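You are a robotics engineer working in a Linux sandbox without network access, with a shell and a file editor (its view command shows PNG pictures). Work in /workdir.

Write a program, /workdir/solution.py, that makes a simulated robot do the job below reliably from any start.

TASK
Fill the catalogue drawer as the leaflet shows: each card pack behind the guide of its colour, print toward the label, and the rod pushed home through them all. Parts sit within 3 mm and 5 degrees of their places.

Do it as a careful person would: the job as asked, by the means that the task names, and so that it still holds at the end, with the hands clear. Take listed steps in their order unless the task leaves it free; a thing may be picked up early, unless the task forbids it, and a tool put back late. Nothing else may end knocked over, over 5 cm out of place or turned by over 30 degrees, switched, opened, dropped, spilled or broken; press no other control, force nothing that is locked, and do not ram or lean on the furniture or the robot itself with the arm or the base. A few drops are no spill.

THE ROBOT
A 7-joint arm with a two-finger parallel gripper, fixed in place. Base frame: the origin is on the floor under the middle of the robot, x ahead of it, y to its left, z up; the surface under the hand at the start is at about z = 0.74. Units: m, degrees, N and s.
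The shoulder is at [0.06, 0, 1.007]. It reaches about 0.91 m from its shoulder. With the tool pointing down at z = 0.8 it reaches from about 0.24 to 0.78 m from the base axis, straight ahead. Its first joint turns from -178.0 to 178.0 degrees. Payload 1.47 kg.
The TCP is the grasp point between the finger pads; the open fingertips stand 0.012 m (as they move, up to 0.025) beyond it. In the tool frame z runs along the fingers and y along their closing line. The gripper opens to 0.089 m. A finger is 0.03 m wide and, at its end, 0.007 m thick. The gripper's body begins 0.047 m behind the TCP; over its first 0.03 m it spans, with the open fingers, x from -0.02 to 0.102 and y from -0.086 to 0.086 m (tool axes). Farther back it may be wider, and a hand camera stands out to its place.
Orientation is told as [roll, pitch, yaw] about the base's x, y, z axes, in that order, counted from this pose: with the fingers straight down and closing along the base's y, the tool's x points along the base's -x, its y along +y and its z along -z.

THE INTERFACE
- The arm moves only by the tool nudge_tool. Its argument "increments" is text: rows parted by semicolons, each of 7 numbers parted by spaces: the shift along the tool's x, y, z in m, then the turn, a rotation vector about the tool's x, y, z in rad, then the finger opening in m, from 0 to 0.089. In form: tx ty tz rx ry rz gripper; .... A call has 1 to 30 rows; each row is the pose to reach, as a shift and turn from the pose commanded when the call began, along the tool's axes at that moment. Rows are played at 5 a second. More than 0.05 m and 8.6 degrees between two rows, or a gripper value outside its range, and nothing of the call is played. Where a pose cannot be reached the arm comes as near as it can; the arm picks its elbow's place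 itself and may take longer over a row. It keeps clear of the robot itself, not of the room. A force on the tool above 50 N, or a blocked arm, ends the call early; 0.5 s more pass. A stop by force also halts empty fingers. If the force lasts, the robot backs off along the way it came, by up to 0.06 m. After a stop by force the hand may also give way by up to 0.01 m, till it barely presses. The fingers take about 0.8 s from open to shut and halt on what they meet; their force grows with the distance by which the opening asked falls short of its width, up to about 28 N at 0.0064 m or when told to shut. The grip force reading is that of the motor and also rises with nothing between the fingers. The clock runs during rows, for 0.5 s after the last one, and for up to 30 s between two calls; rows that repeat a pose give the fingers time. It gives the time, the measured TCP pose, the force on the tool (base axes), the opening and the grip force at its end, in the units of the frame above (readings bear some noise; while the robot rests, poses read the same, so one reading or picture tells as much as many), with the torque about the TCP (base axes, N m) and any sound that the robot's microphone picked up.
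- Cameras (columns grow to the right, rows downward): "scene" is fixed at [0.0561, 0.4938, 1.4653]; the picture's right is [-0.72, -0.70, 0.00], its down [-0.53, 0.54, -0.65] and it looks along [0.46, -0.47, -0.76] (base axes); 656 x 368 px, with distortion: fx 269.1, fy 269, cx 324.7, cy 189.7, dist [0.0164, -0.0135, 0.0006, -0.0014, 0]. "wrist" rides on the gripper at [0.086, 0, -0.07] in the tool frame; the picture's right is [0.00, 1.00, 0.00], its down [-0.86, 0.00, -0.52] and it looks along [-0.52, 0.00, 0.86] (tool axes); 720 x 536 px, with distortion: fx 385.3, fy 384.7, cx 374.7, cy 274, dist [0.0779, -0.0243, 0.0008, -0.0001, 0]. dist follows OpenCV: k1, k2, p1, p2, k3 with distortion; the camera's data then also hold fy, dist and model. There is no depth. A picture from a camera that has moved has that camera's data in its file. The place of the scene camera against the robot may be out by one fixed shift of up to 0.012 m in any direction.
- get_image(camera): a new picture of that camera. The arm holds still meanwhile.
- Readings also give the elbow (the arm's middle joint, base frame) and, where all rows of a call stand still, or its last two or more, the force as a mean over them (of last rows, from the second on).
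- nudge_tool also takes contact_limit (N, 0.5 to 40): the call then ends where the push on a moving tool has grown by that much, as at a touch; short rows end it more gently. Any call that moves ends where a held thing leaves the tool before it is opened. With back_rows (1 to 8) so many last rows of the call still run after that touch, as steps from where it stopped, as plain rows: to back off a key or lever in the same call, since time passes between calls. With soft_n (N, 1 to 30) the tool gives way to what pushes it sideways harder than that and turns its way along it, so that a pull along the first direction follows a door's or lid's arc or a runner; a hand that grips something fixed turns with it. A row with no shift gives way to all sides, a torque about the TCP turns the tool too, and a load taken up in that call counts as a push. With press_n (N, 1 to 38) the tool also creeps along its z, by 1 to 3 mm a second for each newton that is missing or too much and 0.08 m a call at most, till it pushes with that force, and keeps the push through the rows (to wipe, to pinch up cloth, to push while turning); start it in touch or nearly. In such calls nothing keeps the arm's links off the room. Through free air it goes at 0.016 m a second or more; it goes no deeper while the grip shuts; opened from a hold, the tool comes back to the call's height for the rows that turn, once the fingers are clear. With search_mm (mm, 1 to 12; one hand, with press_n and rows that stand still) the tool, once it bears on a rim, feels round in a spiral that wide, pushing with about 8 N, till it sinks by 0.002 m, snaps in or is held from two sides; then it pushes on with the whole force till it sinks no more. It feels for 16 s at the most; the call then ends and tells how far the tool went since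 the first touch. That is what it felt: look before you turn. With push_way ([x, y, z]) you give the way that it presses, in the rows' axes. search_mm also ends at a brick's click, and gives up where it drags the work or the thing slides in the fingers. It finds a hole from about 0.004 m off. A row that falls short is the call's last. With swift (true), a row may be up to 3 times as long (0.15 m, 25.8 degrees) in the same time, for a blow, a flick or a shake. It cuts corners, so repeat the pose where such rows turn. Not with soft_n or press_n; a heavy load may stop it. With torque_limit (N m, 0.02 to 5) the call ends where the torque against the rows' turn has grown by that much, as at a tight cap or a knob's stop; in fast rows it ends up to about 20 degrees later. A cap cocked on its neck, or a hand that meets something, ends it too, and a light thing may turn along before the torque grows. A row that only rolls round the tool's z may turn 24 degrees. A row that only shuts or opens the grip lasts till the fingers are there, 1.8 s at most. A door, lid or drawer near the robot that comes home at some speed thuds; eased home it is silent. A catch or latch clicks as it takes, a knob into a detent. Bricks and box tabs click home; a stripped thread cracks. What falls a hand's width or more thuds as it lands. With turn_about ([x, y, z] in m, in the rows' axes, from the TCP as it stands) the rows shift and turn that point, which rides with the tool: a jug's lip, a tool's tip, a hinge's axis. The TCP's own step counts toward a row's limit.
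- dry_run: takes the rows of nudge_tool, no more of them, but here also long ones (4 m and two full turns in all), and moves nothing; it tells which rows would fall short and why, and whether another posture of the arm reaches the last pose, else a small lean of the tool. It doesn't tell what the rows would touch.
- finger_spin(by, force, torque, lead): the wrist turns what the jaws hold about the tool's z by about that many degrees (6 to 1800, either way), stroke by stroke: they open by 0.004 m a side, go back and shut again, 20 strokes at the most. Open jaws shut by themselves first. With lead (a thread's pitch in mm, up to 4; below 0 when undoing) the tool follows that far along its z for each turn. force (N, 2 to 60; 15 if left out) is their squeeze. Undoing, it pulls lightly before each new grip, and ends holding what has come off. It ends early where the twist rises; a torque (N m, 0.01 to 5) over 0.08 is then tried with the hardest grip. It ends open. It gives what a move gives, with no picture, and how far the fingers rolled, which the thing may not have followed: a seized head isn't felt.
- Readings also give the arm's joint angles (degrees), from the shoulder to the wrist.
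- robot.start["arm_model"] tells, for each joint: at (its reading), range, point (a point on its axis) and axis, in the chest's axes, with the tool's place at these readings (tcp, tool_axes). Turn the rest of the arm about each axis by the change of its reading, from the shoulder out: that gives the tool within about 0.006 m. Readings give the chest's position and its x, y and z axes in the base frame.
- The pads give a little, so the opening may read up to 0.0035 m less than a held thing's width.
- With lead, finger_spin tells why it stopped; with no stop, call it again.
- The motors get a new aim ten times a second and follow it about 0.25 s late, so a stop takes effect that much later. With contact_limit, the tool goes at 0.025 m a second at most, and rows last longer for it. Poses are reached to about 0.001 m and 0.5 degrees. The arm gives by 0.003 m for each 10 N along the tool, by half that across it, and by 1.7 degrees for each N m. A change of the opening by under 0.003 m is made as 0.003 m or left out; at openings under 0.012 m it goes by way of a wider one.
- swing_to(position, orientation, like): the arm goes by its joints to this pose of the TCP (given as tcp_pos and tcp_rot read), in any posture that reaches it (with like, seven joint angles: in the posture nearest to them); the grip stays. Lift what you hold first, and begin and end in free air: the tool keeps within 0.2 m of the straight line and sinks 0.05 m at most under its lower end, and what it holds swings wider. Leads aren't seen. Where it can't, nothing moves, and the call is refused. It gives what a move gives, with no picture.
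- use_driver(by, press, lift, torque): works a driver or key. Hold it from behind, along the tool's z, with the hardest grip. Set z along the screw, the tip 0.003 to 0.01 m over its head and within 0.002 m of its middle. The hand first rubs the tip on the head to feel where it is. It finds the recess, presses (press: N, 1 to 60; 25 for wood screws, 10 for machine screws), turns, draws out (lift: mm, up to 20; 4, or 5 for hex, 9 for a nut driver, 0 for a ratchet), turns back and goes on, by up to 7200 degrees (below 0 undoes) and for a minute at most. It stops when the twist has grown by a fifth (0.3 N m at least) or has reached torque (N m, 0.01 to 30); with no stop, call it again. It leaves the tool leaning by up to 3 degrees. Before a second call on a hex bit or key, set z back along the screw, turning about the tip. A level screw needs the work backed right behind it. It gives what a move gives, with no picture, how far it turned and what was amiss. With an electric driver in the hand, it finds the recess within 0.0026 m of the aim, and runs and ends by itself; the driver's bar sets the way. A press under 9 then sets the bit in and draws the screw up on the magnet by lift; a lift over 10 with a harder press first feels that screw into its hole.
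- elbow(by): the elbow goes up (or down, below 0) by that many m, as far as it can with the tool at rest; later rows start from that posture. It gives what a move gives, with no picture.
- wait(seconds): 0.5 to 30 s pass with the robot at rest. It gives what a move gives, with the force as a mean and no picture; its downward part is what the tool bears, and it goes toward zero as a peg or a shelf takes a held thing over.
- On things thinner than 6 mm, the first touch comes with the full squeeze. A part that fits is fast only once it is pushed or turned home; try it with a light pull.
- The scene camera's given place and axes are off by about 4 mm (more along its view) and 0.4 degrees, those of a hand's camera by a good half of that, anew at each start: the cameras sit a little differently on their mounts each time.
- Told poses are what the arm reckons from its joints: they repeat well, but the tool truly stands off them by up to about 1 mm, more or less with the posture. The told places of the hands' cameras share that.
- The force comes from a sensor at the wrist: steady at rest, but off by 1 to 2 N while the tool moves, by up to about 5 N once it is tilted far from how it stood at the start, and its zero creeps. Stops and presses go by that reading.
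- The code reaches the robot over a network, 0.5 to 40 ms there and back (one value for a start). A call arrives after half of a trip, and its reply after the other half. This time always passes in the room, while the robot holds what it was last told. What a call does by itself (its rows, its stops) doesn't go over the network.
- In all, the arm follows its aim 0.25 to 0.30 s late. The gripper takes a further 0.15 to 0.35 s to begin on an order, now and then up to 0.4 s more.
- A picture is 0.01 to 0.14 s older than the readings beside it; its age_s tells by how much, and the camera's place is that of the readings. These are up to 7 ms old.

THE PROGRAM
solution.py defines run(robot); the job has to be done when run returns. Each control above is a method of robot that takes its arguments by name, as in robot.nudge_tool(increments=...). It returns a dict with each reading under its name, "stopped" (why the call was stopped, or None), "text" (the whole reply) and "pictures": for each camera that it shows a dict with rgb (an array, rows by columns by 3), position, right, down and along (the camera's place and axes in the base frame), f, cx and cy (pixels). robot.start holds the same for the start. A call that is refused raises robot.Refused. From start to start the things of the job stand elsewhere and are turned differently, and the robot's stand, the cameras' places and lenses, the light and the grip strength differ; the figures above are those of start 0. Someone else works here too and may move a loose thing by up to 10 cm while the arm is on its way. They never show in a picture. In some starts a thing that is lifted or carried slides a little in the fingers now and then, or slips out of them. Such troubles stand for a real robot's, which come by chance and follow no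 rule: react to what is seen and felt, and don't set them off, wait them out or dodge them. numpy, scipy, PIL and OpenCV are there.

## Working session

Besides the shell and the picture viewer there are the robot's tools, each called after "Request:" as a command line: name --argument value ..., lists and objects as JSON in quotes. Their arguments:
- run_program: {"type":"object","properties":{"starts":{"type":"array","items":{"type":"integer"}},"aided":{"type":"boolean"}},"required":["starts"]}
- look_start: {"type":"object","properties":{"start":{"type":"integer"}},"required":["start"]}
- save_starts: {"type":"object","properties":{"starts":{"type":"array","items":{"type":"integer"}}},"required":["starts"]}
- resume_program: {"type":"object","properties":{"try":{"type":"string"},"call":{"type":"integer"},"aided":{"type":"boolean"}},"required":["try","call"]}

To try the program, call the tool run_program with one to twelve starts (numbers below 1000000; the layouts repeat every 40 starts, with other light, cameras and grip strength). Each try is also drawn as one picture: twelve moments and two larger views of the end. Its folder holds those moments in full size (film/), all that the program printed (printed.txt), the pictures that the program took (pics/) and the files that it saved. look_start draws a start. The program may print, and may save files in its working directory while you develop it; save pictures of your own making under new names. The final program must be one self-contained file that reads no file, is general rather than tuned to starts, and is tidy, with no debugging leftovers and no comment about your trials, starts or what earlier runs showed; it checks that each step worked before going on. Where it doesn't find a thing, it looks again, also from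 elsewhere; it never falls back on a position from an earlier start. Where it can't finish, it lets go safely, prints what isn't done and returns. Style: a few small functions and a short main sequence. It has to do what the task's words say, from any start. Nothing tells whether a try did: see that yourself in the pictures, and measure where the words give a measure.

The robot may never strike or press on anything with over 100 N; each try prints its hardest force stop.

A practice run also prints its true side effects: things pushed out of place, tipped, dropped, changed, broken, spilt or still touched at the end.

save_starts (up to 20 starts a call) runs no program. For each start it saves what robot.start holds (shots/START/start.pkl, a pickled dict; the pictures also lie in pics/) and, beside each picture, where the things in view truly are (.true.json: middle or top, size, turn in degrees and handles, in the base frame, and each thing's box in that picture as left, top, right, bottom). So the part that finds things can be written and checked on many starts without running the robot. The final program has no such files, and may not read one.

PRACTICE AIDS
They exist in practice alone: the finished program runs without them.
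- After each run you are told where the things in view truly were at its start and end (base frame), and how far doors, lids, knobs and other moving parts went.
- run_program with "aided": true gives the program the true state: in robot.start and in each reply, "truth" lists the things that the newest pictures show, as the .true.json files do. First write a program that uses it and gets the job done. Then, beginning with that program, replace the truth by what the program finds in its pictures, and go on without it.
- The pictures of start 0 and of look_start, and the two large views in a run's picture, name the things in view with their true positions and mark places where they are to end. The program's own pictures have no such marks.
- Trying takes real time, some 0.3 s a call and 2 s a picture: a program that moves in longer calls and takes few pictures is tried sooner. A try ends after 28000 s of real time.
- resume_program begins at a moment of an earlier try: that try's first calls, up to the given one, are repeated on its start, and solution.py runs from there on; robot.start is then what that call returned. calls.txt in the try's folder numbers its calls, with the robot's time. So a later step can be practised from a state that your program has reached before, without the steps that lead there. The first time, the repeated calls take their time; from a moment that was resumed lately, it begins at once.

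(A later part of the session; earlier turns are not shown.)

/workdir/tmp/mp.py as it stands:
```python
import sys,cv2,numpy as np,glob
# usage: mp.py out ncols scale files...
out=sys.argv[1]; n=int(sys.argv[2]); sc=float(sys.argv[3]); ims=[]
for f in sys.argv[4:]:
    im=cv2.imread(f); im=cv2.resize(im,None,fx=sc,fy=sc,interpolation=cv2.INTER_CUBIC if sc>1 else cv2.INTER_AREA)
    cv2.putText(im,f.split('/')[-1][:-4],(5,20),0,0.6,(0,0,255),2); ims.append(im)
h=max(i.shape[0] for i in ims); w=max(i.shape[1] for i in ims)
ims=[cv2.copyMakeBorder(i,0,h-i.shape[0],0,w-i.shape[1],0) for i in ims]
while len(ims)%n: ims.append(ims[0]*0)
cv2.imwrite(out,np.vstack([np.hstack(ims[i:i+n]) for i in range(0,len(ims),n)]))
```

Request:
run_program --starts '[0]'

```text
start 0: the program ran to its end; ended at 69 s after 69 calls; force stops 0; side effects: none; picture: runs/005_start0/film.png
truly, at the start (base frame, m): catalogue drawer middle [0.497, -0.048, 0.787], turned -79.0 degrees; guide card middle [0.443, -0.403, 0.793], turned -83.0 degrees; card pack middle [0.532, 0.324, 0.783], turned -85.0 degrees; guide card middle [0.456, -0.51, 0.793], turned -83.0 degrees; card pack middle [0.33, 0.364, 0.783], turned -88.0 degrees; guide card middle [0.43, -0.295, 0.793], turned -83.0 degrees; card pack middle [0.337, 0.196, 0.783], turned -88.0 degrees; guide card middle [0.447, -0.438, 0.793], turned -83.0 degrees; card pack middle [0.537, 0.268, 0.783], turned -85.0 degrees; guide card middle [0.434, -0.331, 0.793], turned -83.0 degrees; card pack middle [0.334, 0.252, 0.783], turned -88.0 degrees; guide card middle [0.451, -0.474, 0.793], turned -83.0 degrees; card pack middle [0.527, 0.379, 0.783], turned -85.0 degrees; guide card middle [0.439, -0.367, 0.793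], turned -83.0 degrees; card pack middle [0.332, 0.308, 0.783], turned -88.0 degrees; follower block middle [0.543, 0.212, 0.785], turned -85.0 degrees
truly, at the end (base frame, m): catalogue drawer middle [0.497, -0.048, 0.787], turned -79.0 degrees; guide card middle [0.443, -0.403, 0.793], turned -83.0 degrees; card pack middle [0.532, 0.324, 0.783], turned -85.0 degrees; guide card middle [0.456, -0.51, 0.793], turned -83.0 degrees; card pack middle [0.33, 0.364, 0.783], turned -88.0 degrees; guide card middle [0.43, -0.295, 0.793], turned -83.0 degrees; card pack middle [0.337, 0.196, 0.783], turned -88.0 degrees; guide card middle [0.447, -0.438, 0.793], turned -83.0 degrees; card pack middle [0.537, 0.268, 0.783], turned -85.0 degrees; guide card middle [0.434, -0.331, 0.793], turned -83.0 degrees; card pack middle [0.334, 0.252, 0.783], turned -88.0 degrees; guide card middle [0.451, -0.474, 0.793], turned -83.0 degrees; card pack middle [0.527, 0.379, 0.783], turned -85.0 degrees; guide card middle [0.439, -0.367, 0.793], turned -83.0 degrees; card pack middle [0.332, 0.308, 0.783], turned -88.0 degrees; follower block middle [0.543, 0.212, 0.785], turned -85.0 degrees
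07] -> [0.3098, -0.1498, 0.8605] [0.1, 21.2, -180.0] F [0.1, -0.3, -0.3] w 0.0888 t 49.1 None [-10.3, -45.8, -39.8, 175.2, -26.7, 29.3, -22.4] []
go [ 0.3237 -0.05    0.9395] -> [0.3229, -0.0498, 0.9392] [0.3, 21.1, 179.9] F [0.0, -0.4, -0.4] w 0.0888 t 50.5 None [0.2, -65.3, -15.6, 172.9, -14.5, 51.1, -1.8] []
go [ 0.4137 -0.05    0.8965] -> [0.414, -0.0508, 0.8961] [0.1, -14.0, 179.8] F [0.7, 0.1, 0.2] w 0.0888 t 52.1 None [11.4, -5.6, -18.2, 133.2, -3.6, 66.0, -4.4] []
go [0.3276 0.06   0.8627] -> [0.3273, 0.0605, 0.8626] [0.0, 11.0, 179.8] F [0.1, 0.0, 0.1] w 0.0888 t 53.6 None [16.8, -41.0, -3.4, 172.9, -8.1, 37.7, 20.2] []
go [0.322  0.28   0.9696] -> [0.322, 0.28, 0.9694] [0.1, 21.0, -179.8] F [0.4, 0.1, -0.3] w 0.0888 t 55.5 None [25.0, -29.3, 27.7, 146.4, -4.2, 46.7, 53.6] []
go [0.3757 0.28   0.9126] -> [0.3751, 0.2805, 0.913] [0.0, -8.8, -179.8] F [-0.1, 0.0, 0.4] w 0.0888 t 57.7 None [21.8, -0.3, 17.2, 125.5, 6.3, 61.9, 35.5] []
go [0.522  0.28   0.9696] -> [0.5219, 0.2797, 0.971] [-0.2, 21.0, 179.9] F [0.1, -0.1, -0.4] w 0.0888 t 59.0 None [19.7, 2.1, 15.1, 119.9, -18.3, 42.0, 46.7] []
go [0.5574 0.257  0.9162] -> [0.5576, 0.2572, 0.9169] [0.0, -3.9, 140.1] F [0.1, 0.1, 0.0] w 0.0888 t 61.0 None [16.3, 21.2, 11.4, 97.9, -0.6, 62.9, 67.1] []
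go [ 0.432  -0.4     0.9696] -> [0.4318, -0.4002, 0.9699] [-0.2, 21.0, 179.8] F [0.2, -0.5, -0.4] w 0.0888 t 64.9 None [-18.9, 7.2, -35.1, 113.7, 27.5, 50.8, -69.0] []
go [ 0.4986 -0.4     0.9279] -> [0.4978, -0.4003, 0.9285] [-0.1, -8.9, 179.9] F [-0.1, 0.0, 0.2] w 0.0888 t 66.4 None [-16.9, 35.7, -33.2, 78.5, 12.6, 77.3, -49.3] []
go [ 0.4497 -0.5793  0.9058] -> [0.4728, -0.4894, 0.9166] [-1.8, -13.9, 138.4] F [0.7, 0.1, 0.0] w 0.0888 t 68.2 None [-43.8, 65.2, -27.6, 24.6, 23.4, 106.7, -13.4] []
time_s: 68.2
tcp_pos: [0.4728, -0.4894, 0.9166]
tcp_rot: [-1.8, -13.9, 138.4]
force: [0.7, 0.1, 0.0]
ft_torque: [-0.01, 0.09, 0.01]
width: 0.0888
gripper_force: 0.0
joint angles: [-43.8, 65.2, -27.6, 24.6, 23.4, 106.7, -13.4]
elbow: [0.2491, -0.215, 1.0882]
out of reach, approached as far as the arm can: row 6 (row 6: the arm is stretched; short by 0.008 m and 3.0 degrees)
joints allow a turn about the tool's z of: [190.0, -170.0]
chest position: [-0.0001, -0.0002, 1.0069]
chest axes: [[1.0, -0.0001, -0.0001], [0.0001, 1.0, 0.0], [0.0001, 0.0, 1.0]]
go [ 0.4947 -0.4459  0.9332] -> [0.4937, -0.4457, 0.9322] [-0.3, -9.3, 139.8] F [-0.1, 0.3, 0.0] w 0.0888 t 69.3 None [-26.8, 46.5, -34.5, 60.0, 22.3, 89.1, -16.2] []
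```

```bash
cd /workdir; P=runs/005_start0/pics; F=($(ls $P/*_wrist.png)); echo ${#F[@]}; python3 tmp/mp.py tmp/a.png 4 0.68 ${F[@]:1:16};  python3 tmp/mp.py tmp/b.png 4 0.68 ${F[@]:17:20}; grep -c . runs/005_start0/printed.txt; grep "out of" runs/005_start0/printed.txt
```

```text
35
48
out of reach, approached as far as the arm can: row 6 (row 6: the arm is stretched; short by 0.008 m and 3.0 degrees)
```

View /workdir/tmp/a.png

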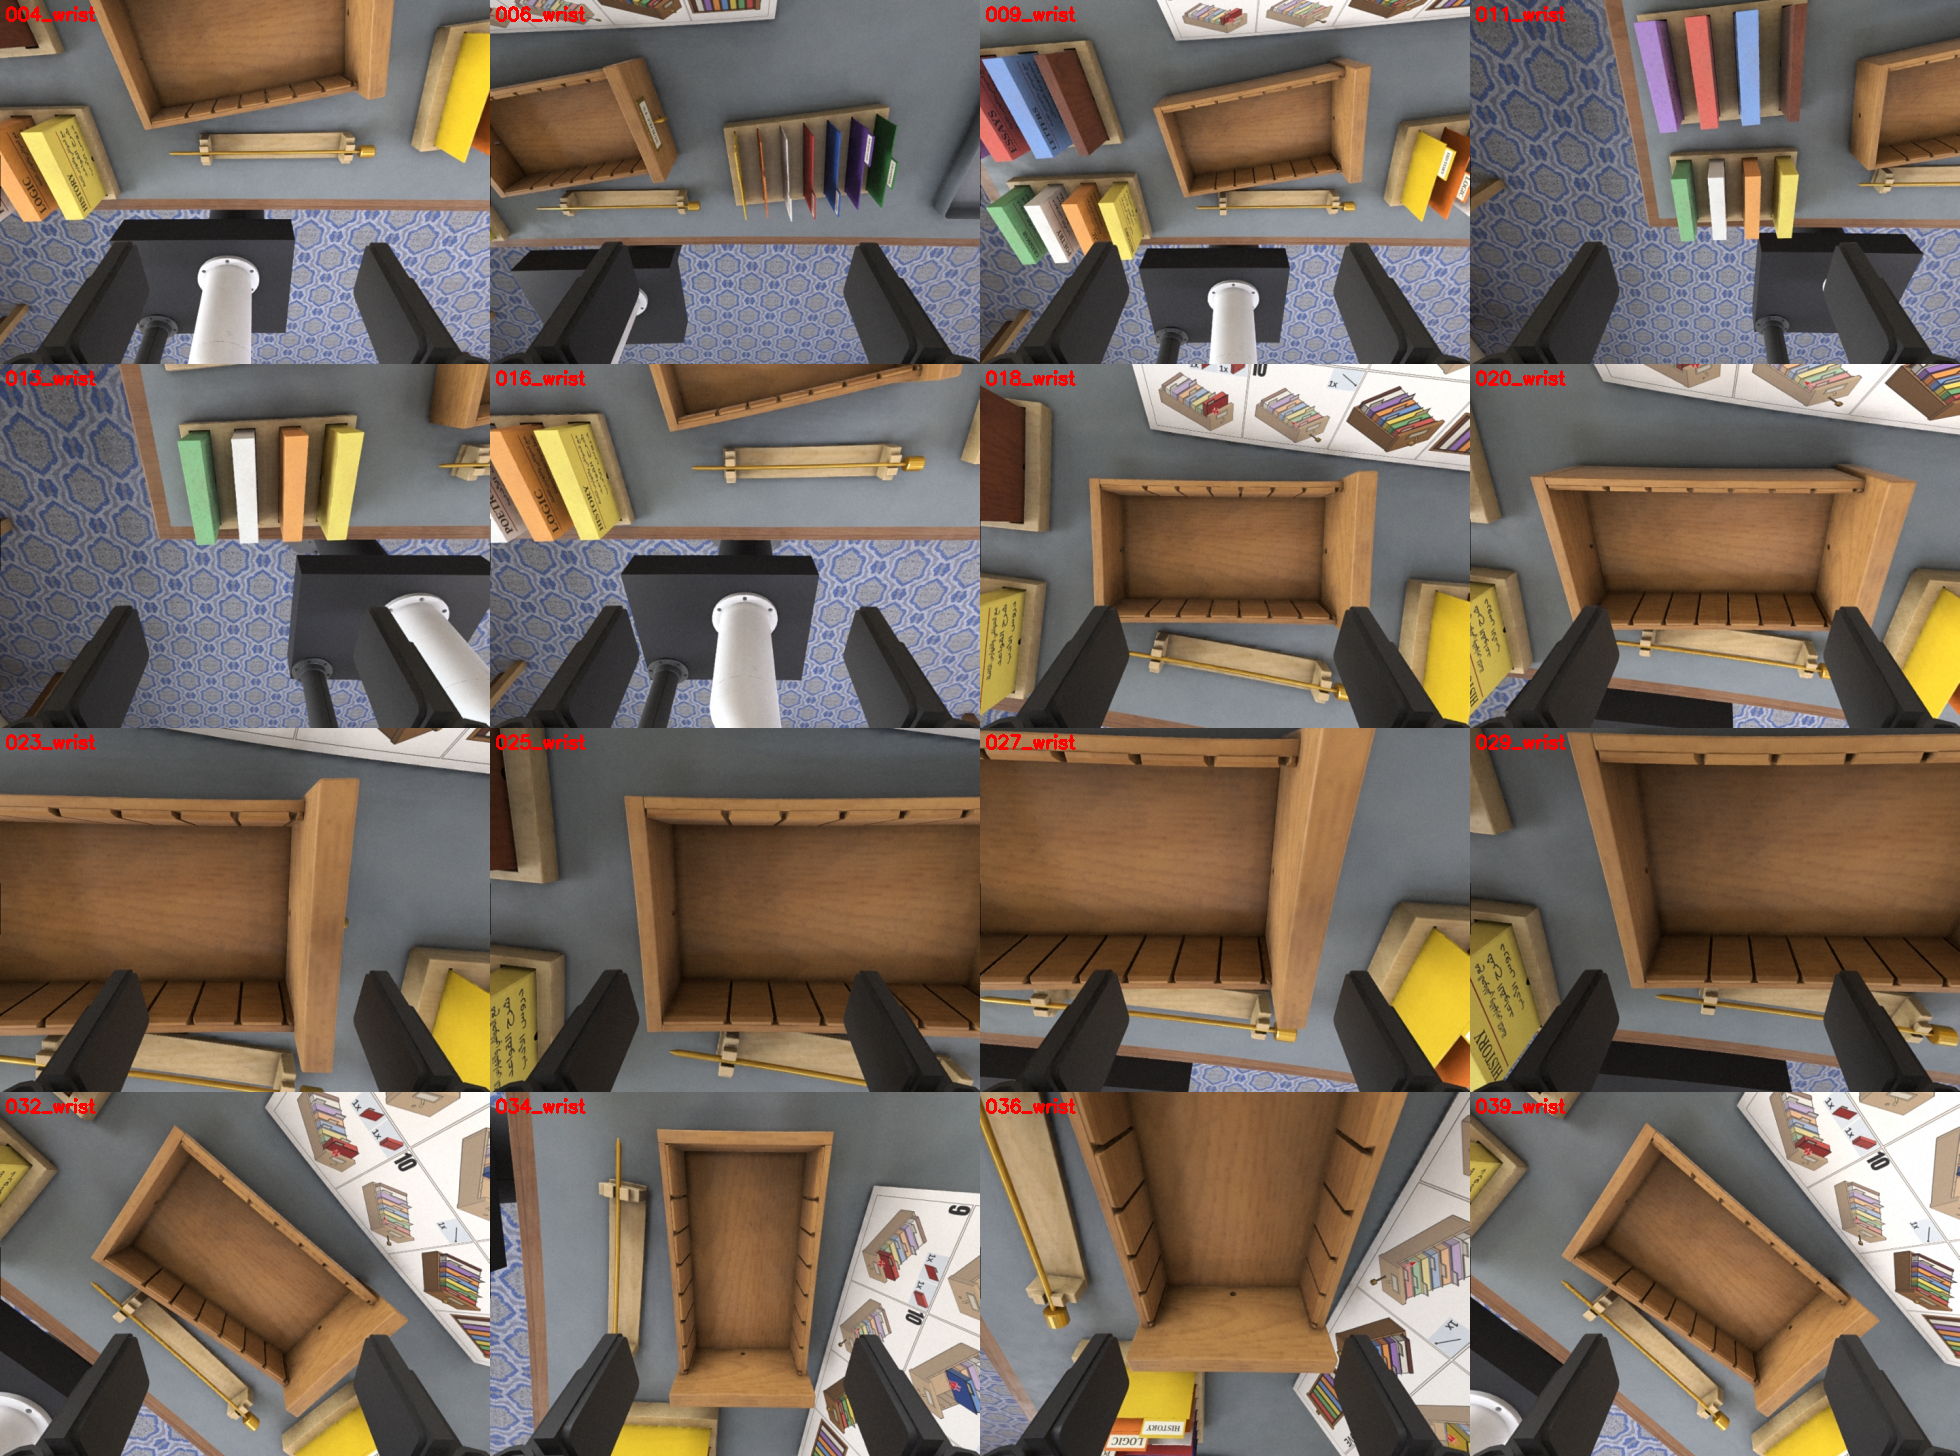

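View /workdir/tmp/b.png

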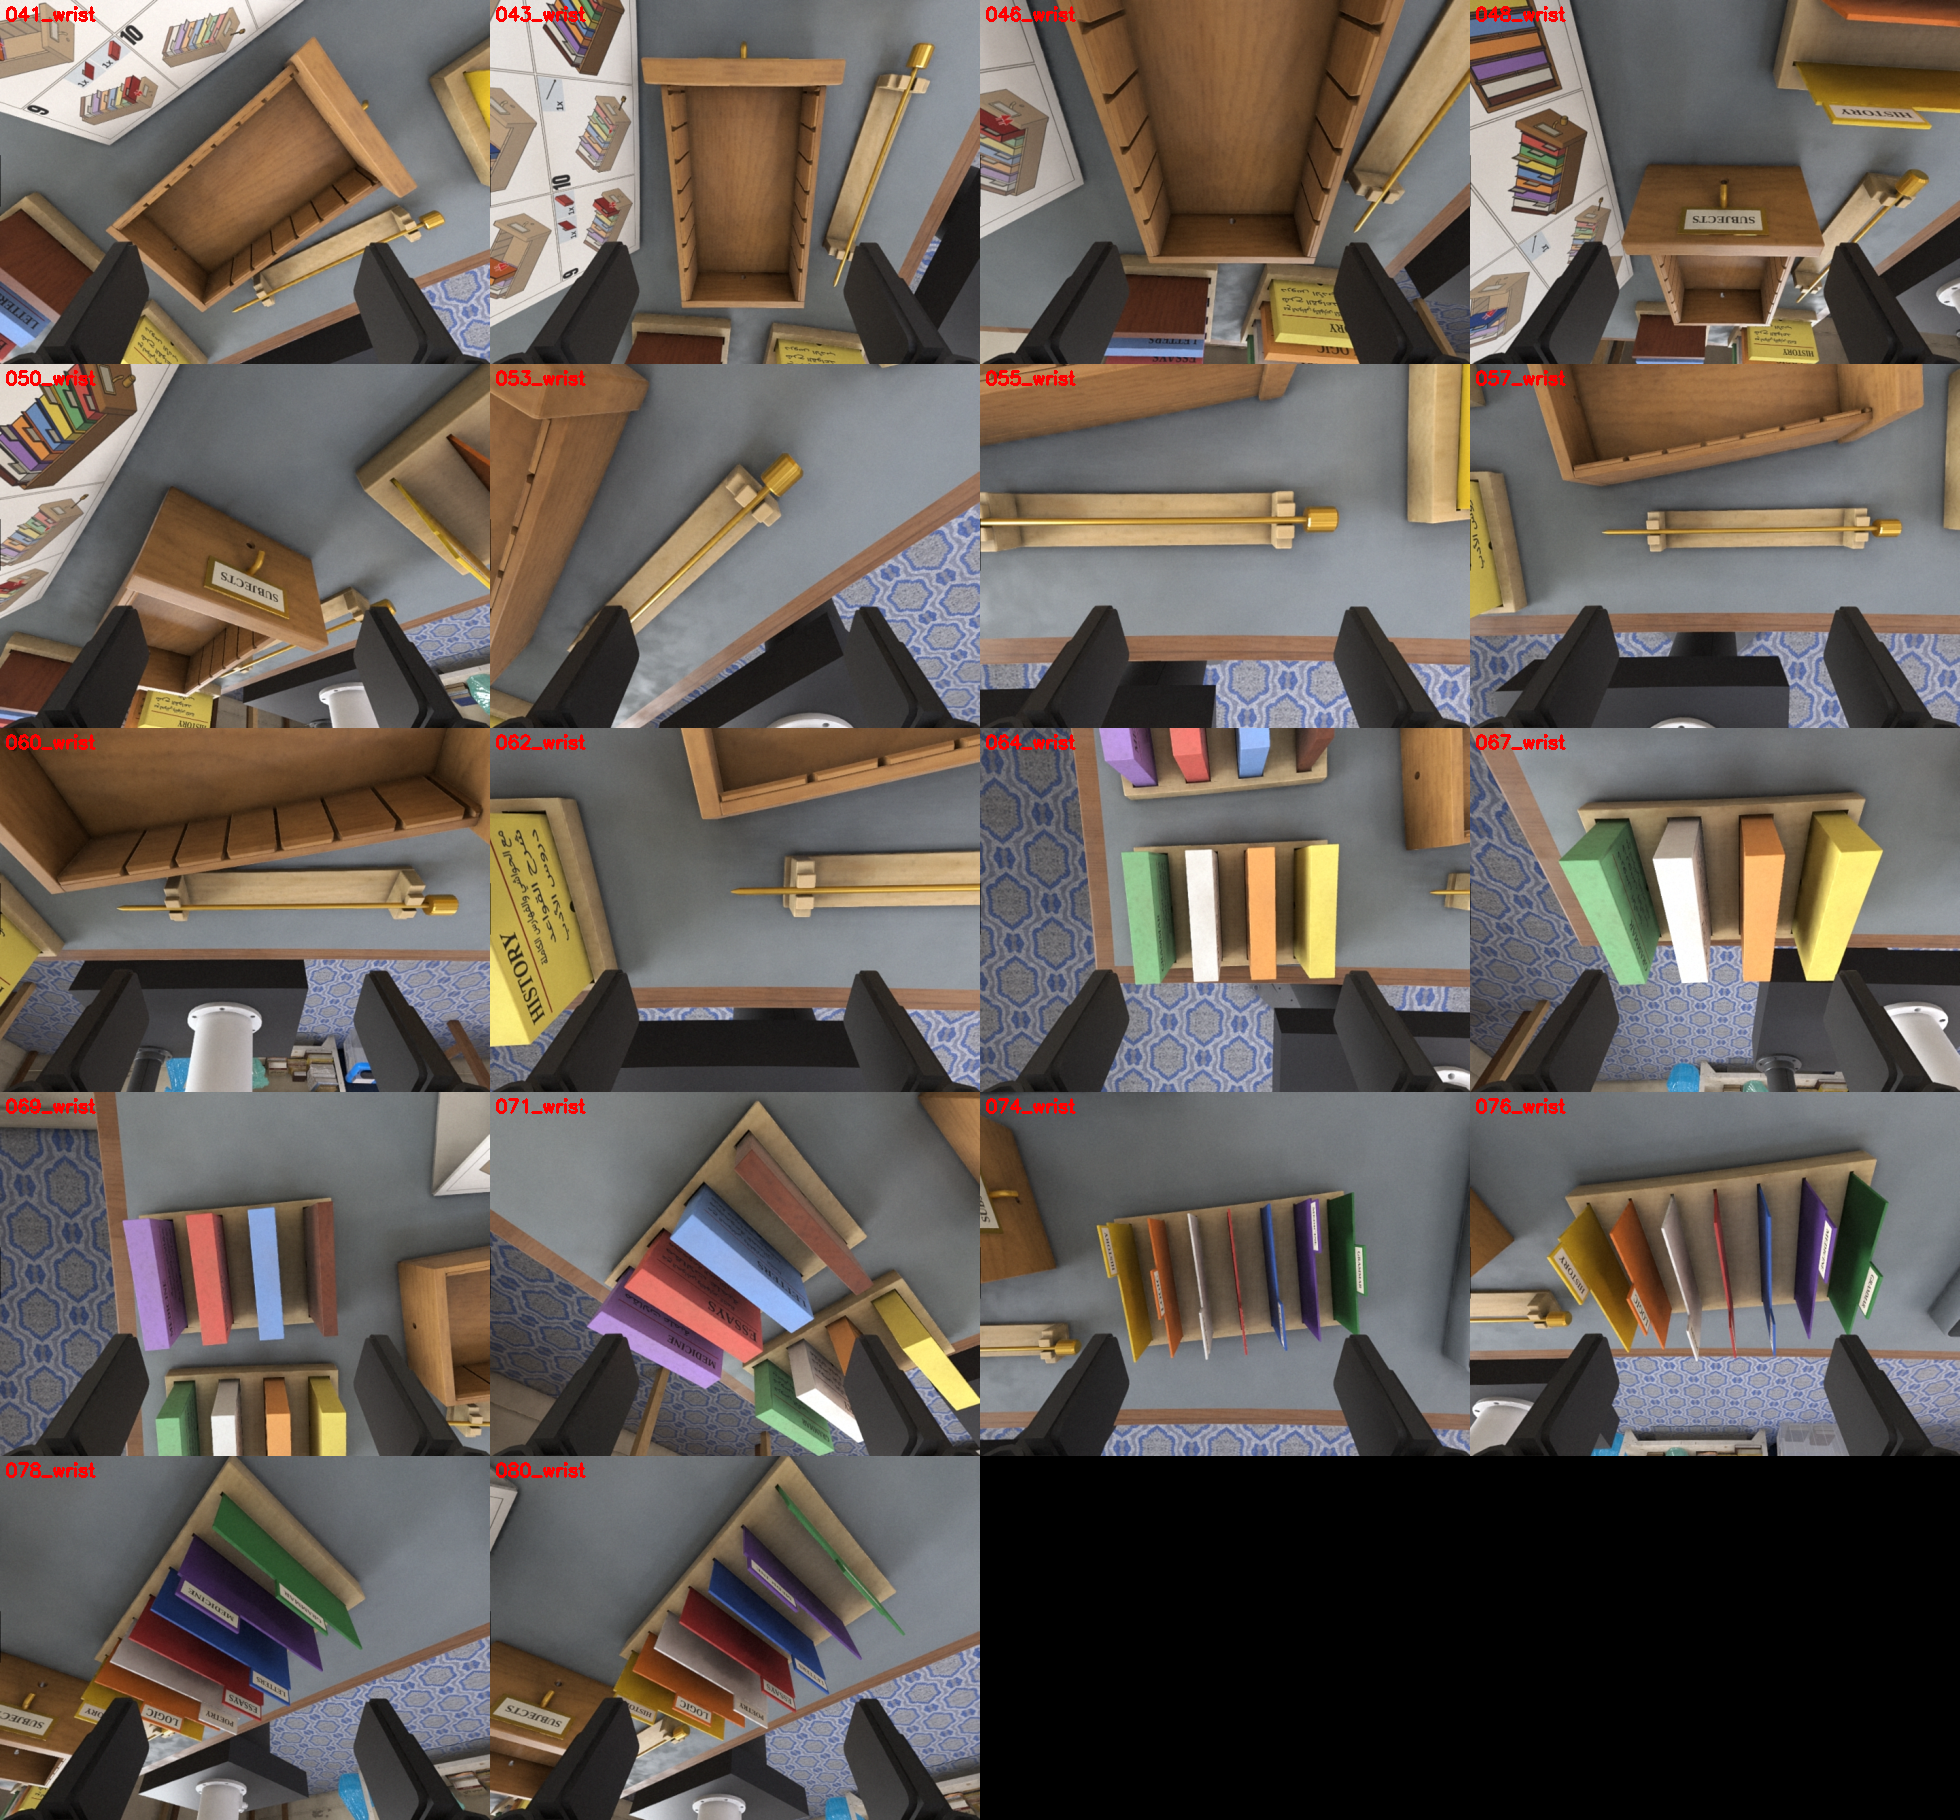

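```bash
cd /workdir; cat > tmp/ba.py <<'E'
import cv2,numpy as np,json,glob,pickle,sys
from scipy.spatial.transform import Rotation as Rot
from scipy.optimize import least_squares
from scipy.sparse import lil_matrix
files=sorted(glob.glob('runs/005_start0/pics/*_wrist.png'))[1:]+sorted(glob.glob('runs/004_start0/pics/*_wrist.png'))[1:]
V=[]
sift=cv2.SIFT_create(3000,contrastThreshold=0.015)
for f in files:
    j=json.load(open(f[:-3]+'json')); im=cv2.imread(f)
    K=np.array([[j['f'],0,j['cx']],[0,j['fy'],j['cy']],[0,0,1]]); D=np.array(j['dist'])
    R=np.array([j['right'],j['down'],j['along']]).T; u,_,vt=np.linalg.svd(R); R=u@vt
    m=np.full(im.shape[:2],255,np.uint8); m[345:,:235]=0; m[345:,505:]=0
    kp,de=sift.detectAndCompute(cv2.cvtColor(im,cv2.COLOR_BGR2GRAY),m)
    px=np.array([k.pt for k in kp])-0.25
    n=cv2.undistortPoints(px[:,None],K,D)[:,0]
    V.append(dict(f=f,K=K,D=D,R=R,p=np.array(j['position']),n=n,de=de))
bf=cv2.BFMatcher(); M=[]
for a in range(len(V)):
  for b in range(a+1,len(V)):
    A,B=V[a],V[b]
    if np.linalg.norm(A['p']-B['p'])<0.02: continue
    mm=[(m.queryIdx,m.trainIdx) for m,n in bf.knnMatch(A['de'],B['de'],k=2) if m.distance<0.72*n.distance]
    if len(mm)<8: continue
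    mm=np.array(mm); na=np.c_[A['n'][mm[:,0]],np.ones(len(mm))]; nb=np.c_[B['n'][mm[:,1]],np.ones(len(mm))]
    da=na@A['R'].T; db=nb@B['R'].T; da/=np.linalg.norm(da,axis=1)[:,None]; db/=np.linalg.norm(db,axis=1)[:,None]
    w=B['p']-A['p']; c=np.cross(da,db); cn=np.linalg.norm(c,axis=1)
    ta=(np.cross(w,db)*c).sum(1)/cn**2; tb=(np.cross(w,da)*c).sum(1)/cn**2
    X=A['p']+ta[:,None]*da
    ok=(abs(c@w)/cn<0.008)&(ta>0.05)&(tb>0.05)&(X[:,2]>0.72)&(cn>0.1)
    if ok.sum()<8: continue
    for i in np.where(ok)[0][:60]: M.append((a,b,*na[i],*nb[i]))
M=np.array(M); print(len(M),'matches')
ia=M[:,0].astype(int); ib=M[:,1].astype(int); na=M[:,2:5]; nb=M[:,5:8]
R0=np.array([v['R'] for v in V]); P0=np.array([v['p'] for v in V]); N=len(V)
def poses(x):
    per=x[8:].reshape(N,6) if len(x)>8 else np.zeros((N,6))
    R=R0@Rot.from_rotvec(x[3:6]+per[:,3:]).as_matrix(); P=P0+np.einsum('nij,nj->ni',R0,x[:3]+per[:,:3]); return R,P
def res(x):
    R,P=poses(x); s=np.array([1+x[6],1+x[6],1])
    da=np.einsum('nij,nj->ni',R[ia],na*s); db=np.einsum('nij,nj->ni',R[ib],nb*s)
    da/=np.linalg.norm(da,axis=1)[:,None]; db/=np.linalg.norm(db,axis=1)[:,None]
    w=P[ib]-P[ia]; c=np.cross(da,db); cn=np.linalg.norm(c,axis=1)
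    ta=(np.cross(w,db)*c).sum(1)/cn**2; tb=(np.cross(w,da)*c).sum(1)/cn**2
    r=(c*w).sum(1)/cn/np.hypot(ta,tb)*385
    return r
def full(x):
    r=res(x); r=np.sign(r)*np.sqrt(np.log1p((r/0.4)**2))
    per=x[8:].reshape(-1,6)
    return np.r_[r,(per/np.array([4e-4]*3+[1e-3]*3)).ravel(),x[7]]
s=least_squares(res,np.zeros(8),loss='cauchy',f_scale=0.5,x_scale=1e-3); print('handeye',s.x[:3]*1e3,np.degrees(s.x[3:6]),s.x[6],'med',np.median(abs(res(s.x))))
x=np.r_[s.x,np.zeros(6*N)]
s=least_squares(full,x,x_scale=1e-3,max_nfev=25); x=s.x; print('handeye',x[:3]*1e3,np.degrees(x[3:6]),x[6],'med',np.median(abs(res(x))))
per=x[8:].reshape(N,6); print('per view rms',per[:,:3].std(0)*1e3,np.degrees(per[:,3:].std(0)))
R,P=poses(x)
pickle.dump({v['f']:dict(K=v['K']@np.diag([1/(1+x[6]),1/(1+x[6]),1]),D=v['D'],R=R[i],p=P[i]) for i,v in enumerate(V)},open('tmp/ba0.pkl','wb'))
E
time python3 tmp/ba.py
```

```text
8704 matches
handeye [ 1.33277463 -4.15331064  4.02963099] [ 0.24101169  0.0035171  -0.24129078] -0.0010074758281658634 med 0.3031128295841422
handeye [ 1.46505378 -3.91397109  3.87825959] [ 0.22541216 -0.01080176 -0.20919878] -0.000263698732595076 med 0.19165565095223563
per view rms [0.18292255 0.1636724  0.19876647] [0.02361462 0.02349703 0.03090047]
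real	0m38.962s
user	1m3.410s
sys	0m0.750s
```

```bash
cd /workdir; cat > tmp/meas.py <<'E'
import cv2,numpy as np,pickle
B=pickle.load(open('/workdir/tmp/ba0.pkl','rb'))
def V(n,run='005'):
    f=f'runs/{run}_start0/pics/{n:03d}_wrist.png'; v=dict(B[f]); v['im']=cv2.imread('/workdir/'+f); return v
def proj(v,X):
    c=(np.asarray(X,float).reshape(-1,3)-v['p'])@v['R']; x=c[:,0]/c[:,2]; y=c[:,1]/c[:,2]; r=x*x+y*y; k1,k2,p1,p2,k3=v['D']
    q=1+k1*r+k2*r*r
    return np.c_[(x*q+2*p1*x*y+p2*(r+2*x*x))*v['K'][0,0]+v['K'][0,2],(y*q+p1*(r+2*y*y)+2*p2*x*y)*v['K'][1,1]+v['K'][1,2]]
def frame(x,y,yaw):
    a=np.radians(yaw); T=np.eye(4); T[:2,:2]=[[np.cos(a),-np.sin(a)],[np.sin(a),np.cos(a)]]; T[:3,3]=[x,y,0.74]; return T
def rect(v,T,axis,val,ur,vr,s=5,step=10,gain=1.3):
    ua,va={'z':(0,1),'y':(0,2),'x':(1,2)}[axis]
    u=np.arange(ur[0],ur[1],1/s); w=np.arange(vr[1],vr[0],-1/s); U,W=np.meshgrid(u,w)
    P=np.full(U.shape+(3,),float(val)); P[...,ua]=U; P[...,va]=W
    px=proj(v,P.reshape(-1,3)/1e3@T[:3,:3].T+T[:3,3]).reshape(U.shape+(2,)).astype(np.float32)
    im=cv2.remap(v['im'],px[...,0],px[...,1],cv2.INTER_CUBIC); im=np.clip(im*gain,0,255).astype(np.uint8)
    ov=im.copy()
    for t in range(int(np.ceil(ur[0]/step))*step,int(ur[1]),step):
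        x=int(round((t-ur[0])*s)); cv2.line(ov,(x,0),(x,im.shape[0]),(255,255,0),1)
    for t in range(int(np.ceil(vr[0]/step))*step,int(vr[1]),step):
        y=int(round((vr[1]-t)*s)); cv2.line(ov,(0,y),(im.shape[1],y),(255,255,0),1)
    im=cv2.addWeighted(im,0.75,ov,0.25,0)
    for t in range(int(np.ceil(ur[0]/step))*step,int(ur[1]),step): cv2.putText(im,str(t),(int((t-ur[0])*s)+1,10),0,0.35,(255,255,255),1)
    for t in range(int(np.ceil(vr[0]/step))*step,int(vr[1]),step): cv2.putText(im,str(t),(0,int((vr[1]-t)*s)-1),0,0.35,(255,255,255),1)
    return im
def stack(rows):
    rs=[]
    for r in rows:
        h=max(i.shape[0] for i in r); rs.append(np.hstack([cv2.copyMakeBorder(i,0,h-i.shape[0]+3,0,3,0) for i in r]))
    w=max(i.shape[1] for i in rs); return np.vstack([cv2.copyMakeBorder(i,0,0,0,w-i.shape[1],0) for i in rs])
def ray(v,px):
    n=cv2.undistortPoints(np.array([[px]],float),v['K'],v['D'])[0,0]; d=v['R']@np.r_[n,1]; return d/np.linalg.norm(d)
def tri(obs,T=np.eye(4)):
    A=np.zeros((3,3)); b=np.zeros(3)
    for v,px in obs:
        d=ray(v,px); M=np.eye(3)-np.outer(d,d); A+=M; b+=M@v['p']
    X=np.linalg.solve(A,b); return ((X-T[:3,3])@T[:3,:3]*1e3).round(1)
def sweep(views,T,u,w,zs):
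    out=[]
    for z in zs:
        U,W=np.meshgrid(np.linspace(*u,60),np.linspace(*w,60)); P=np.c_[U.ravel(),W.ravel(),np.full(U.size,z)]/1e3@T[:3,:3].T+T[:3,3]
        S=[]
        for v in views:
            px=proj(v,P).astype(np.float32).reshape(60,60,2); g=cv2.remap(v['im'],px[...,0],px[...,1],cv2.INTER_CUBIC).astype(float).mean(2); g=cv2.GaussianBlur(g,(0,0),1)-cv2.GaussianBlur(g,(0,0),5); S.append(g.ravel()/np.linalg.norm(g))
        S=np.array(S); C=S@S.T; out.append((C.sum()-len(S))/(len(S)**2-len(S)))
    return zs[int(np.argmax(out))],round(max(out),2)
E
cd tmp; cat > m1.py <<'E'
from meas import *
T=frame(0.497,-0.048,-79)
vs=[V(i) for i in (18,23,32,34,39,41,43)]
print('floor',sweep(vs,T,(-10,50),(-25,25),np.arange(0,20,0.25)))
vs=[V(i) for i in (18,23,20,32,34,41,43)]
print('front top',sweep(vs,T,(114,124),(-50,50),np.arange(85,100,0.25)))
a=rect(V(18),T,'z',70,(-155,150),(-85,85),5)
b=rect(V(18),T,'z',94,(90,150),(-85,85),5)
c=rect(V(20),T,'y',-64,(-155,150),(-5,100),5)
cv2.imwrite('a.png',stack([[a,b],[c]]))
E
python3 m1.py
```

```text
floor (np.float64(14.25), np.float64(0.85))
front top (np.float64(94.5), np.float64(0.29))
```

View /workdir/tmp/a.png

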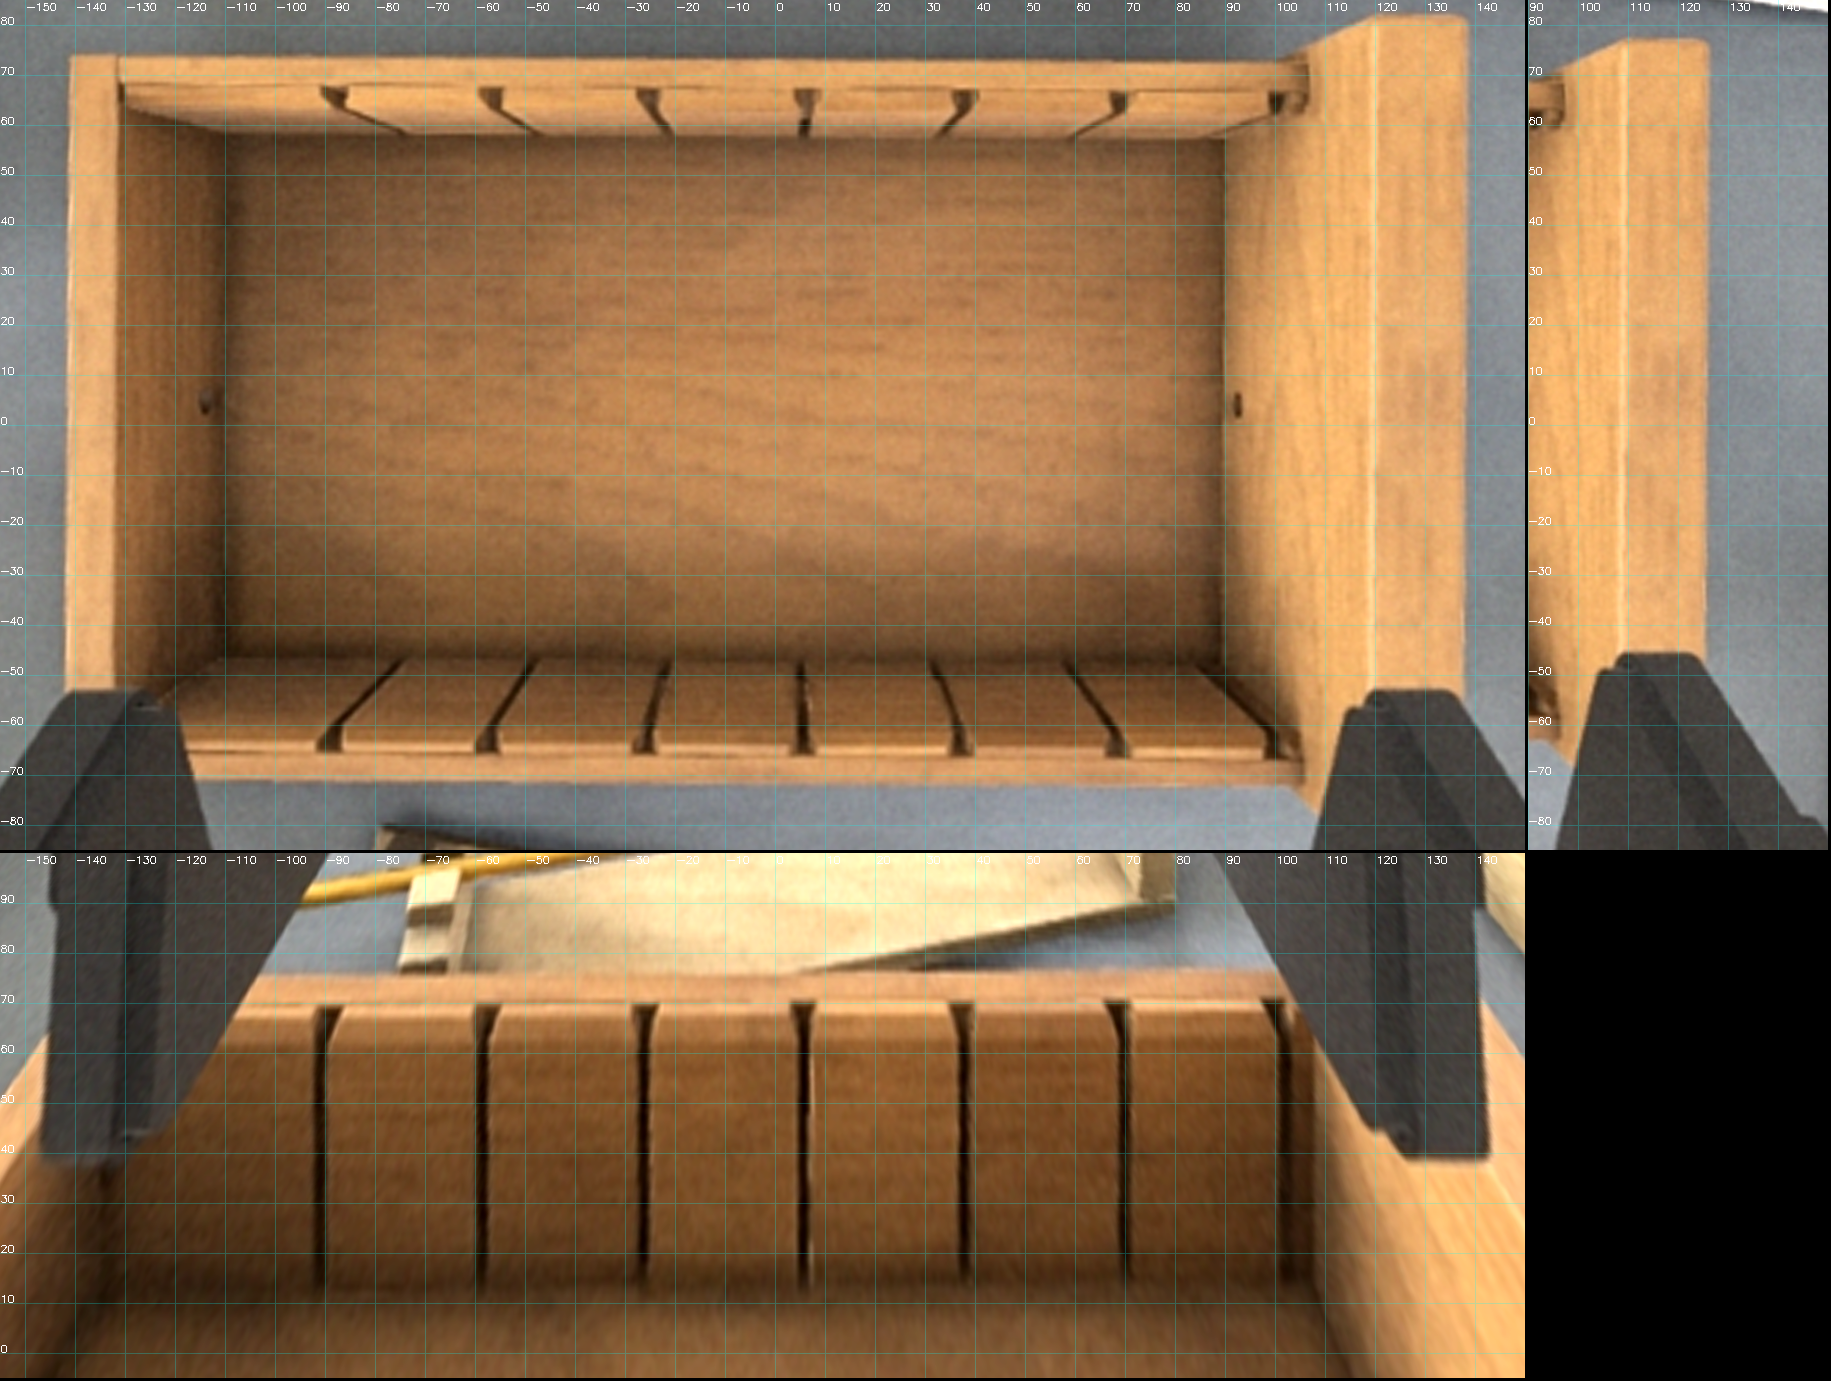

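```bash
cd /workdir/tmp; cat > m1.py <<'E'
from meas import *
T=frame(0.497,-0.048,-79.3)
r1=[rect(V(48),T,'x',126,(-85,85),(-5,100),5),rect(V(50),T,'x',126,(-30,30),(-5,100),5),rect(V(36),T,'x',110,(-75,75),(-5,100),5)]
r2=[rect(V(23),T,'z',66,(30,135),(50,85),9),rect(V(25),T,'z',66,(-150,-50),(50,85),9)]
r3=[rect(V(27),T,'y',-63.5,(0,115),(45,80),8),rect(V(60),T,'y',-63.5,(0,115),(45,80),8)]
r4=[rect(V(50),T,'y',0,(115,155),(10,70),7),rect(V(76),T,'y',0,(115,155),(10,70),7),rect(V(46),T,'x',-134,(-75,75),(5,75),6)]
cv2.imwrite('a.png',stack([r1,r2,r3,r4]))
E
python3 m1.py
```

```text
(no output)
```

View /workdir/tmp/a.png

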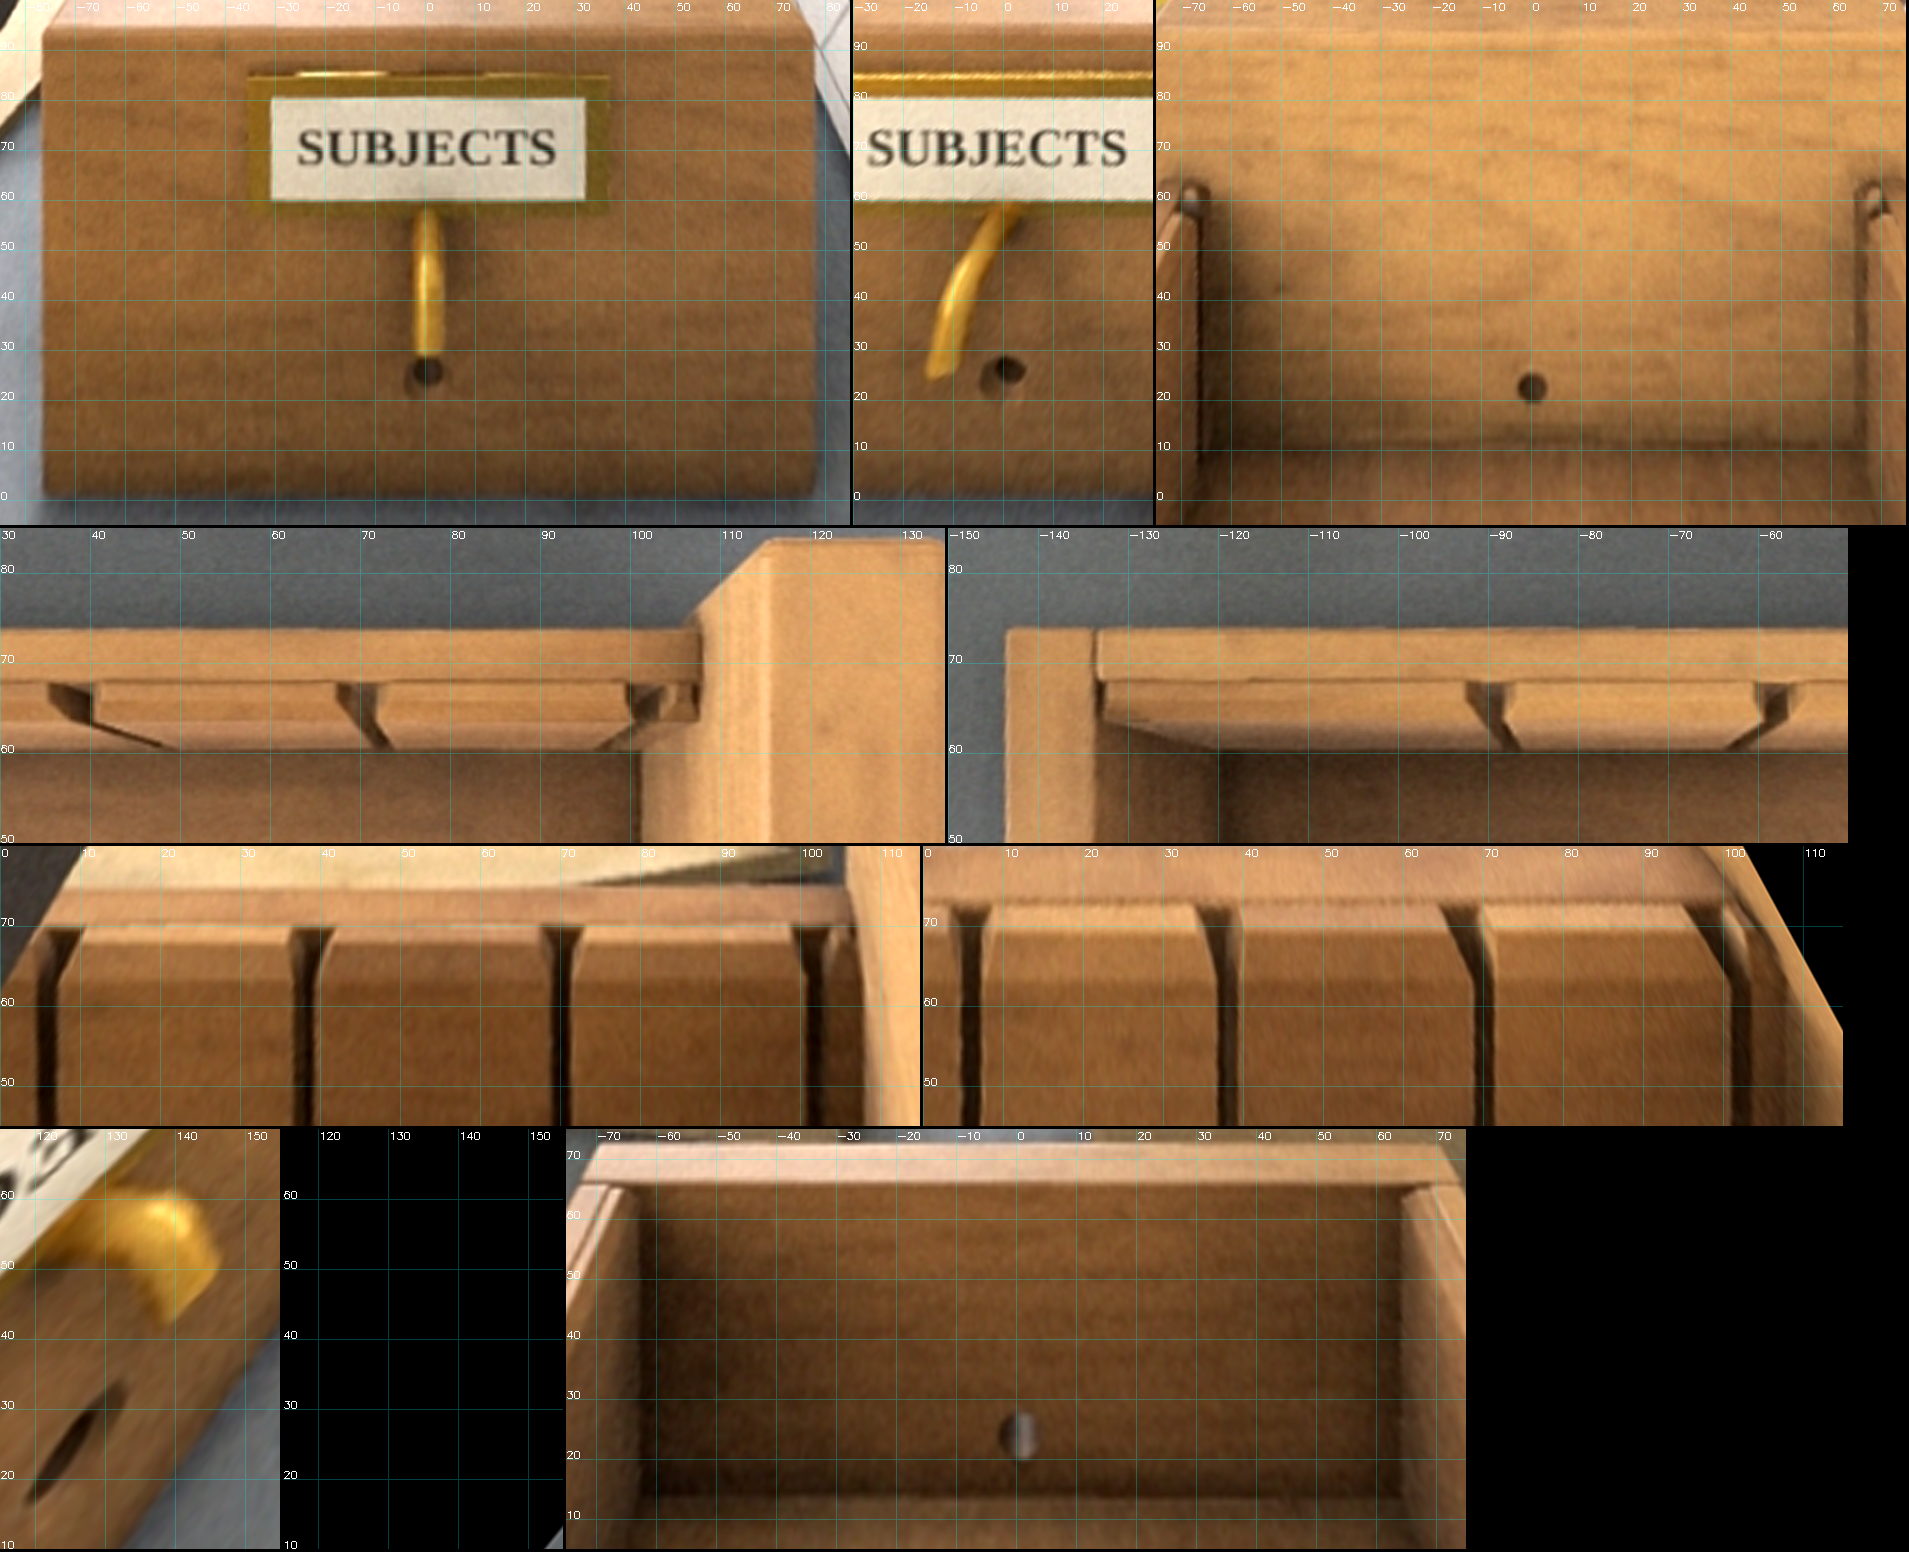

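```bash
cd /workdir/tmp; cat > m1.py <<'E'
from meas import *
# rod: triangulate from rough picks refined by eye
T=frame(0.33,-0.05,-90)
for z in (24,28,32): pass
r1=[rect(V(57),T,'z',32,(-150,160),(-20,45),6)]
r2=[rect(V(60),T,'z',32,(-150,160),(-20,45),6)]
r3=[rect(V(53),T,'z',32,(70,160),(-20,45),7),rect(V(55),T,'z',32,(70,160),(-20,45),7),rect(V(62),T,'z',32,(-150,-70),(-20,45),7)]
cv2.imwrite('a.png',stack([r1,r2,r3]))
E
python3 m1.py
```

```text
(no output)
```

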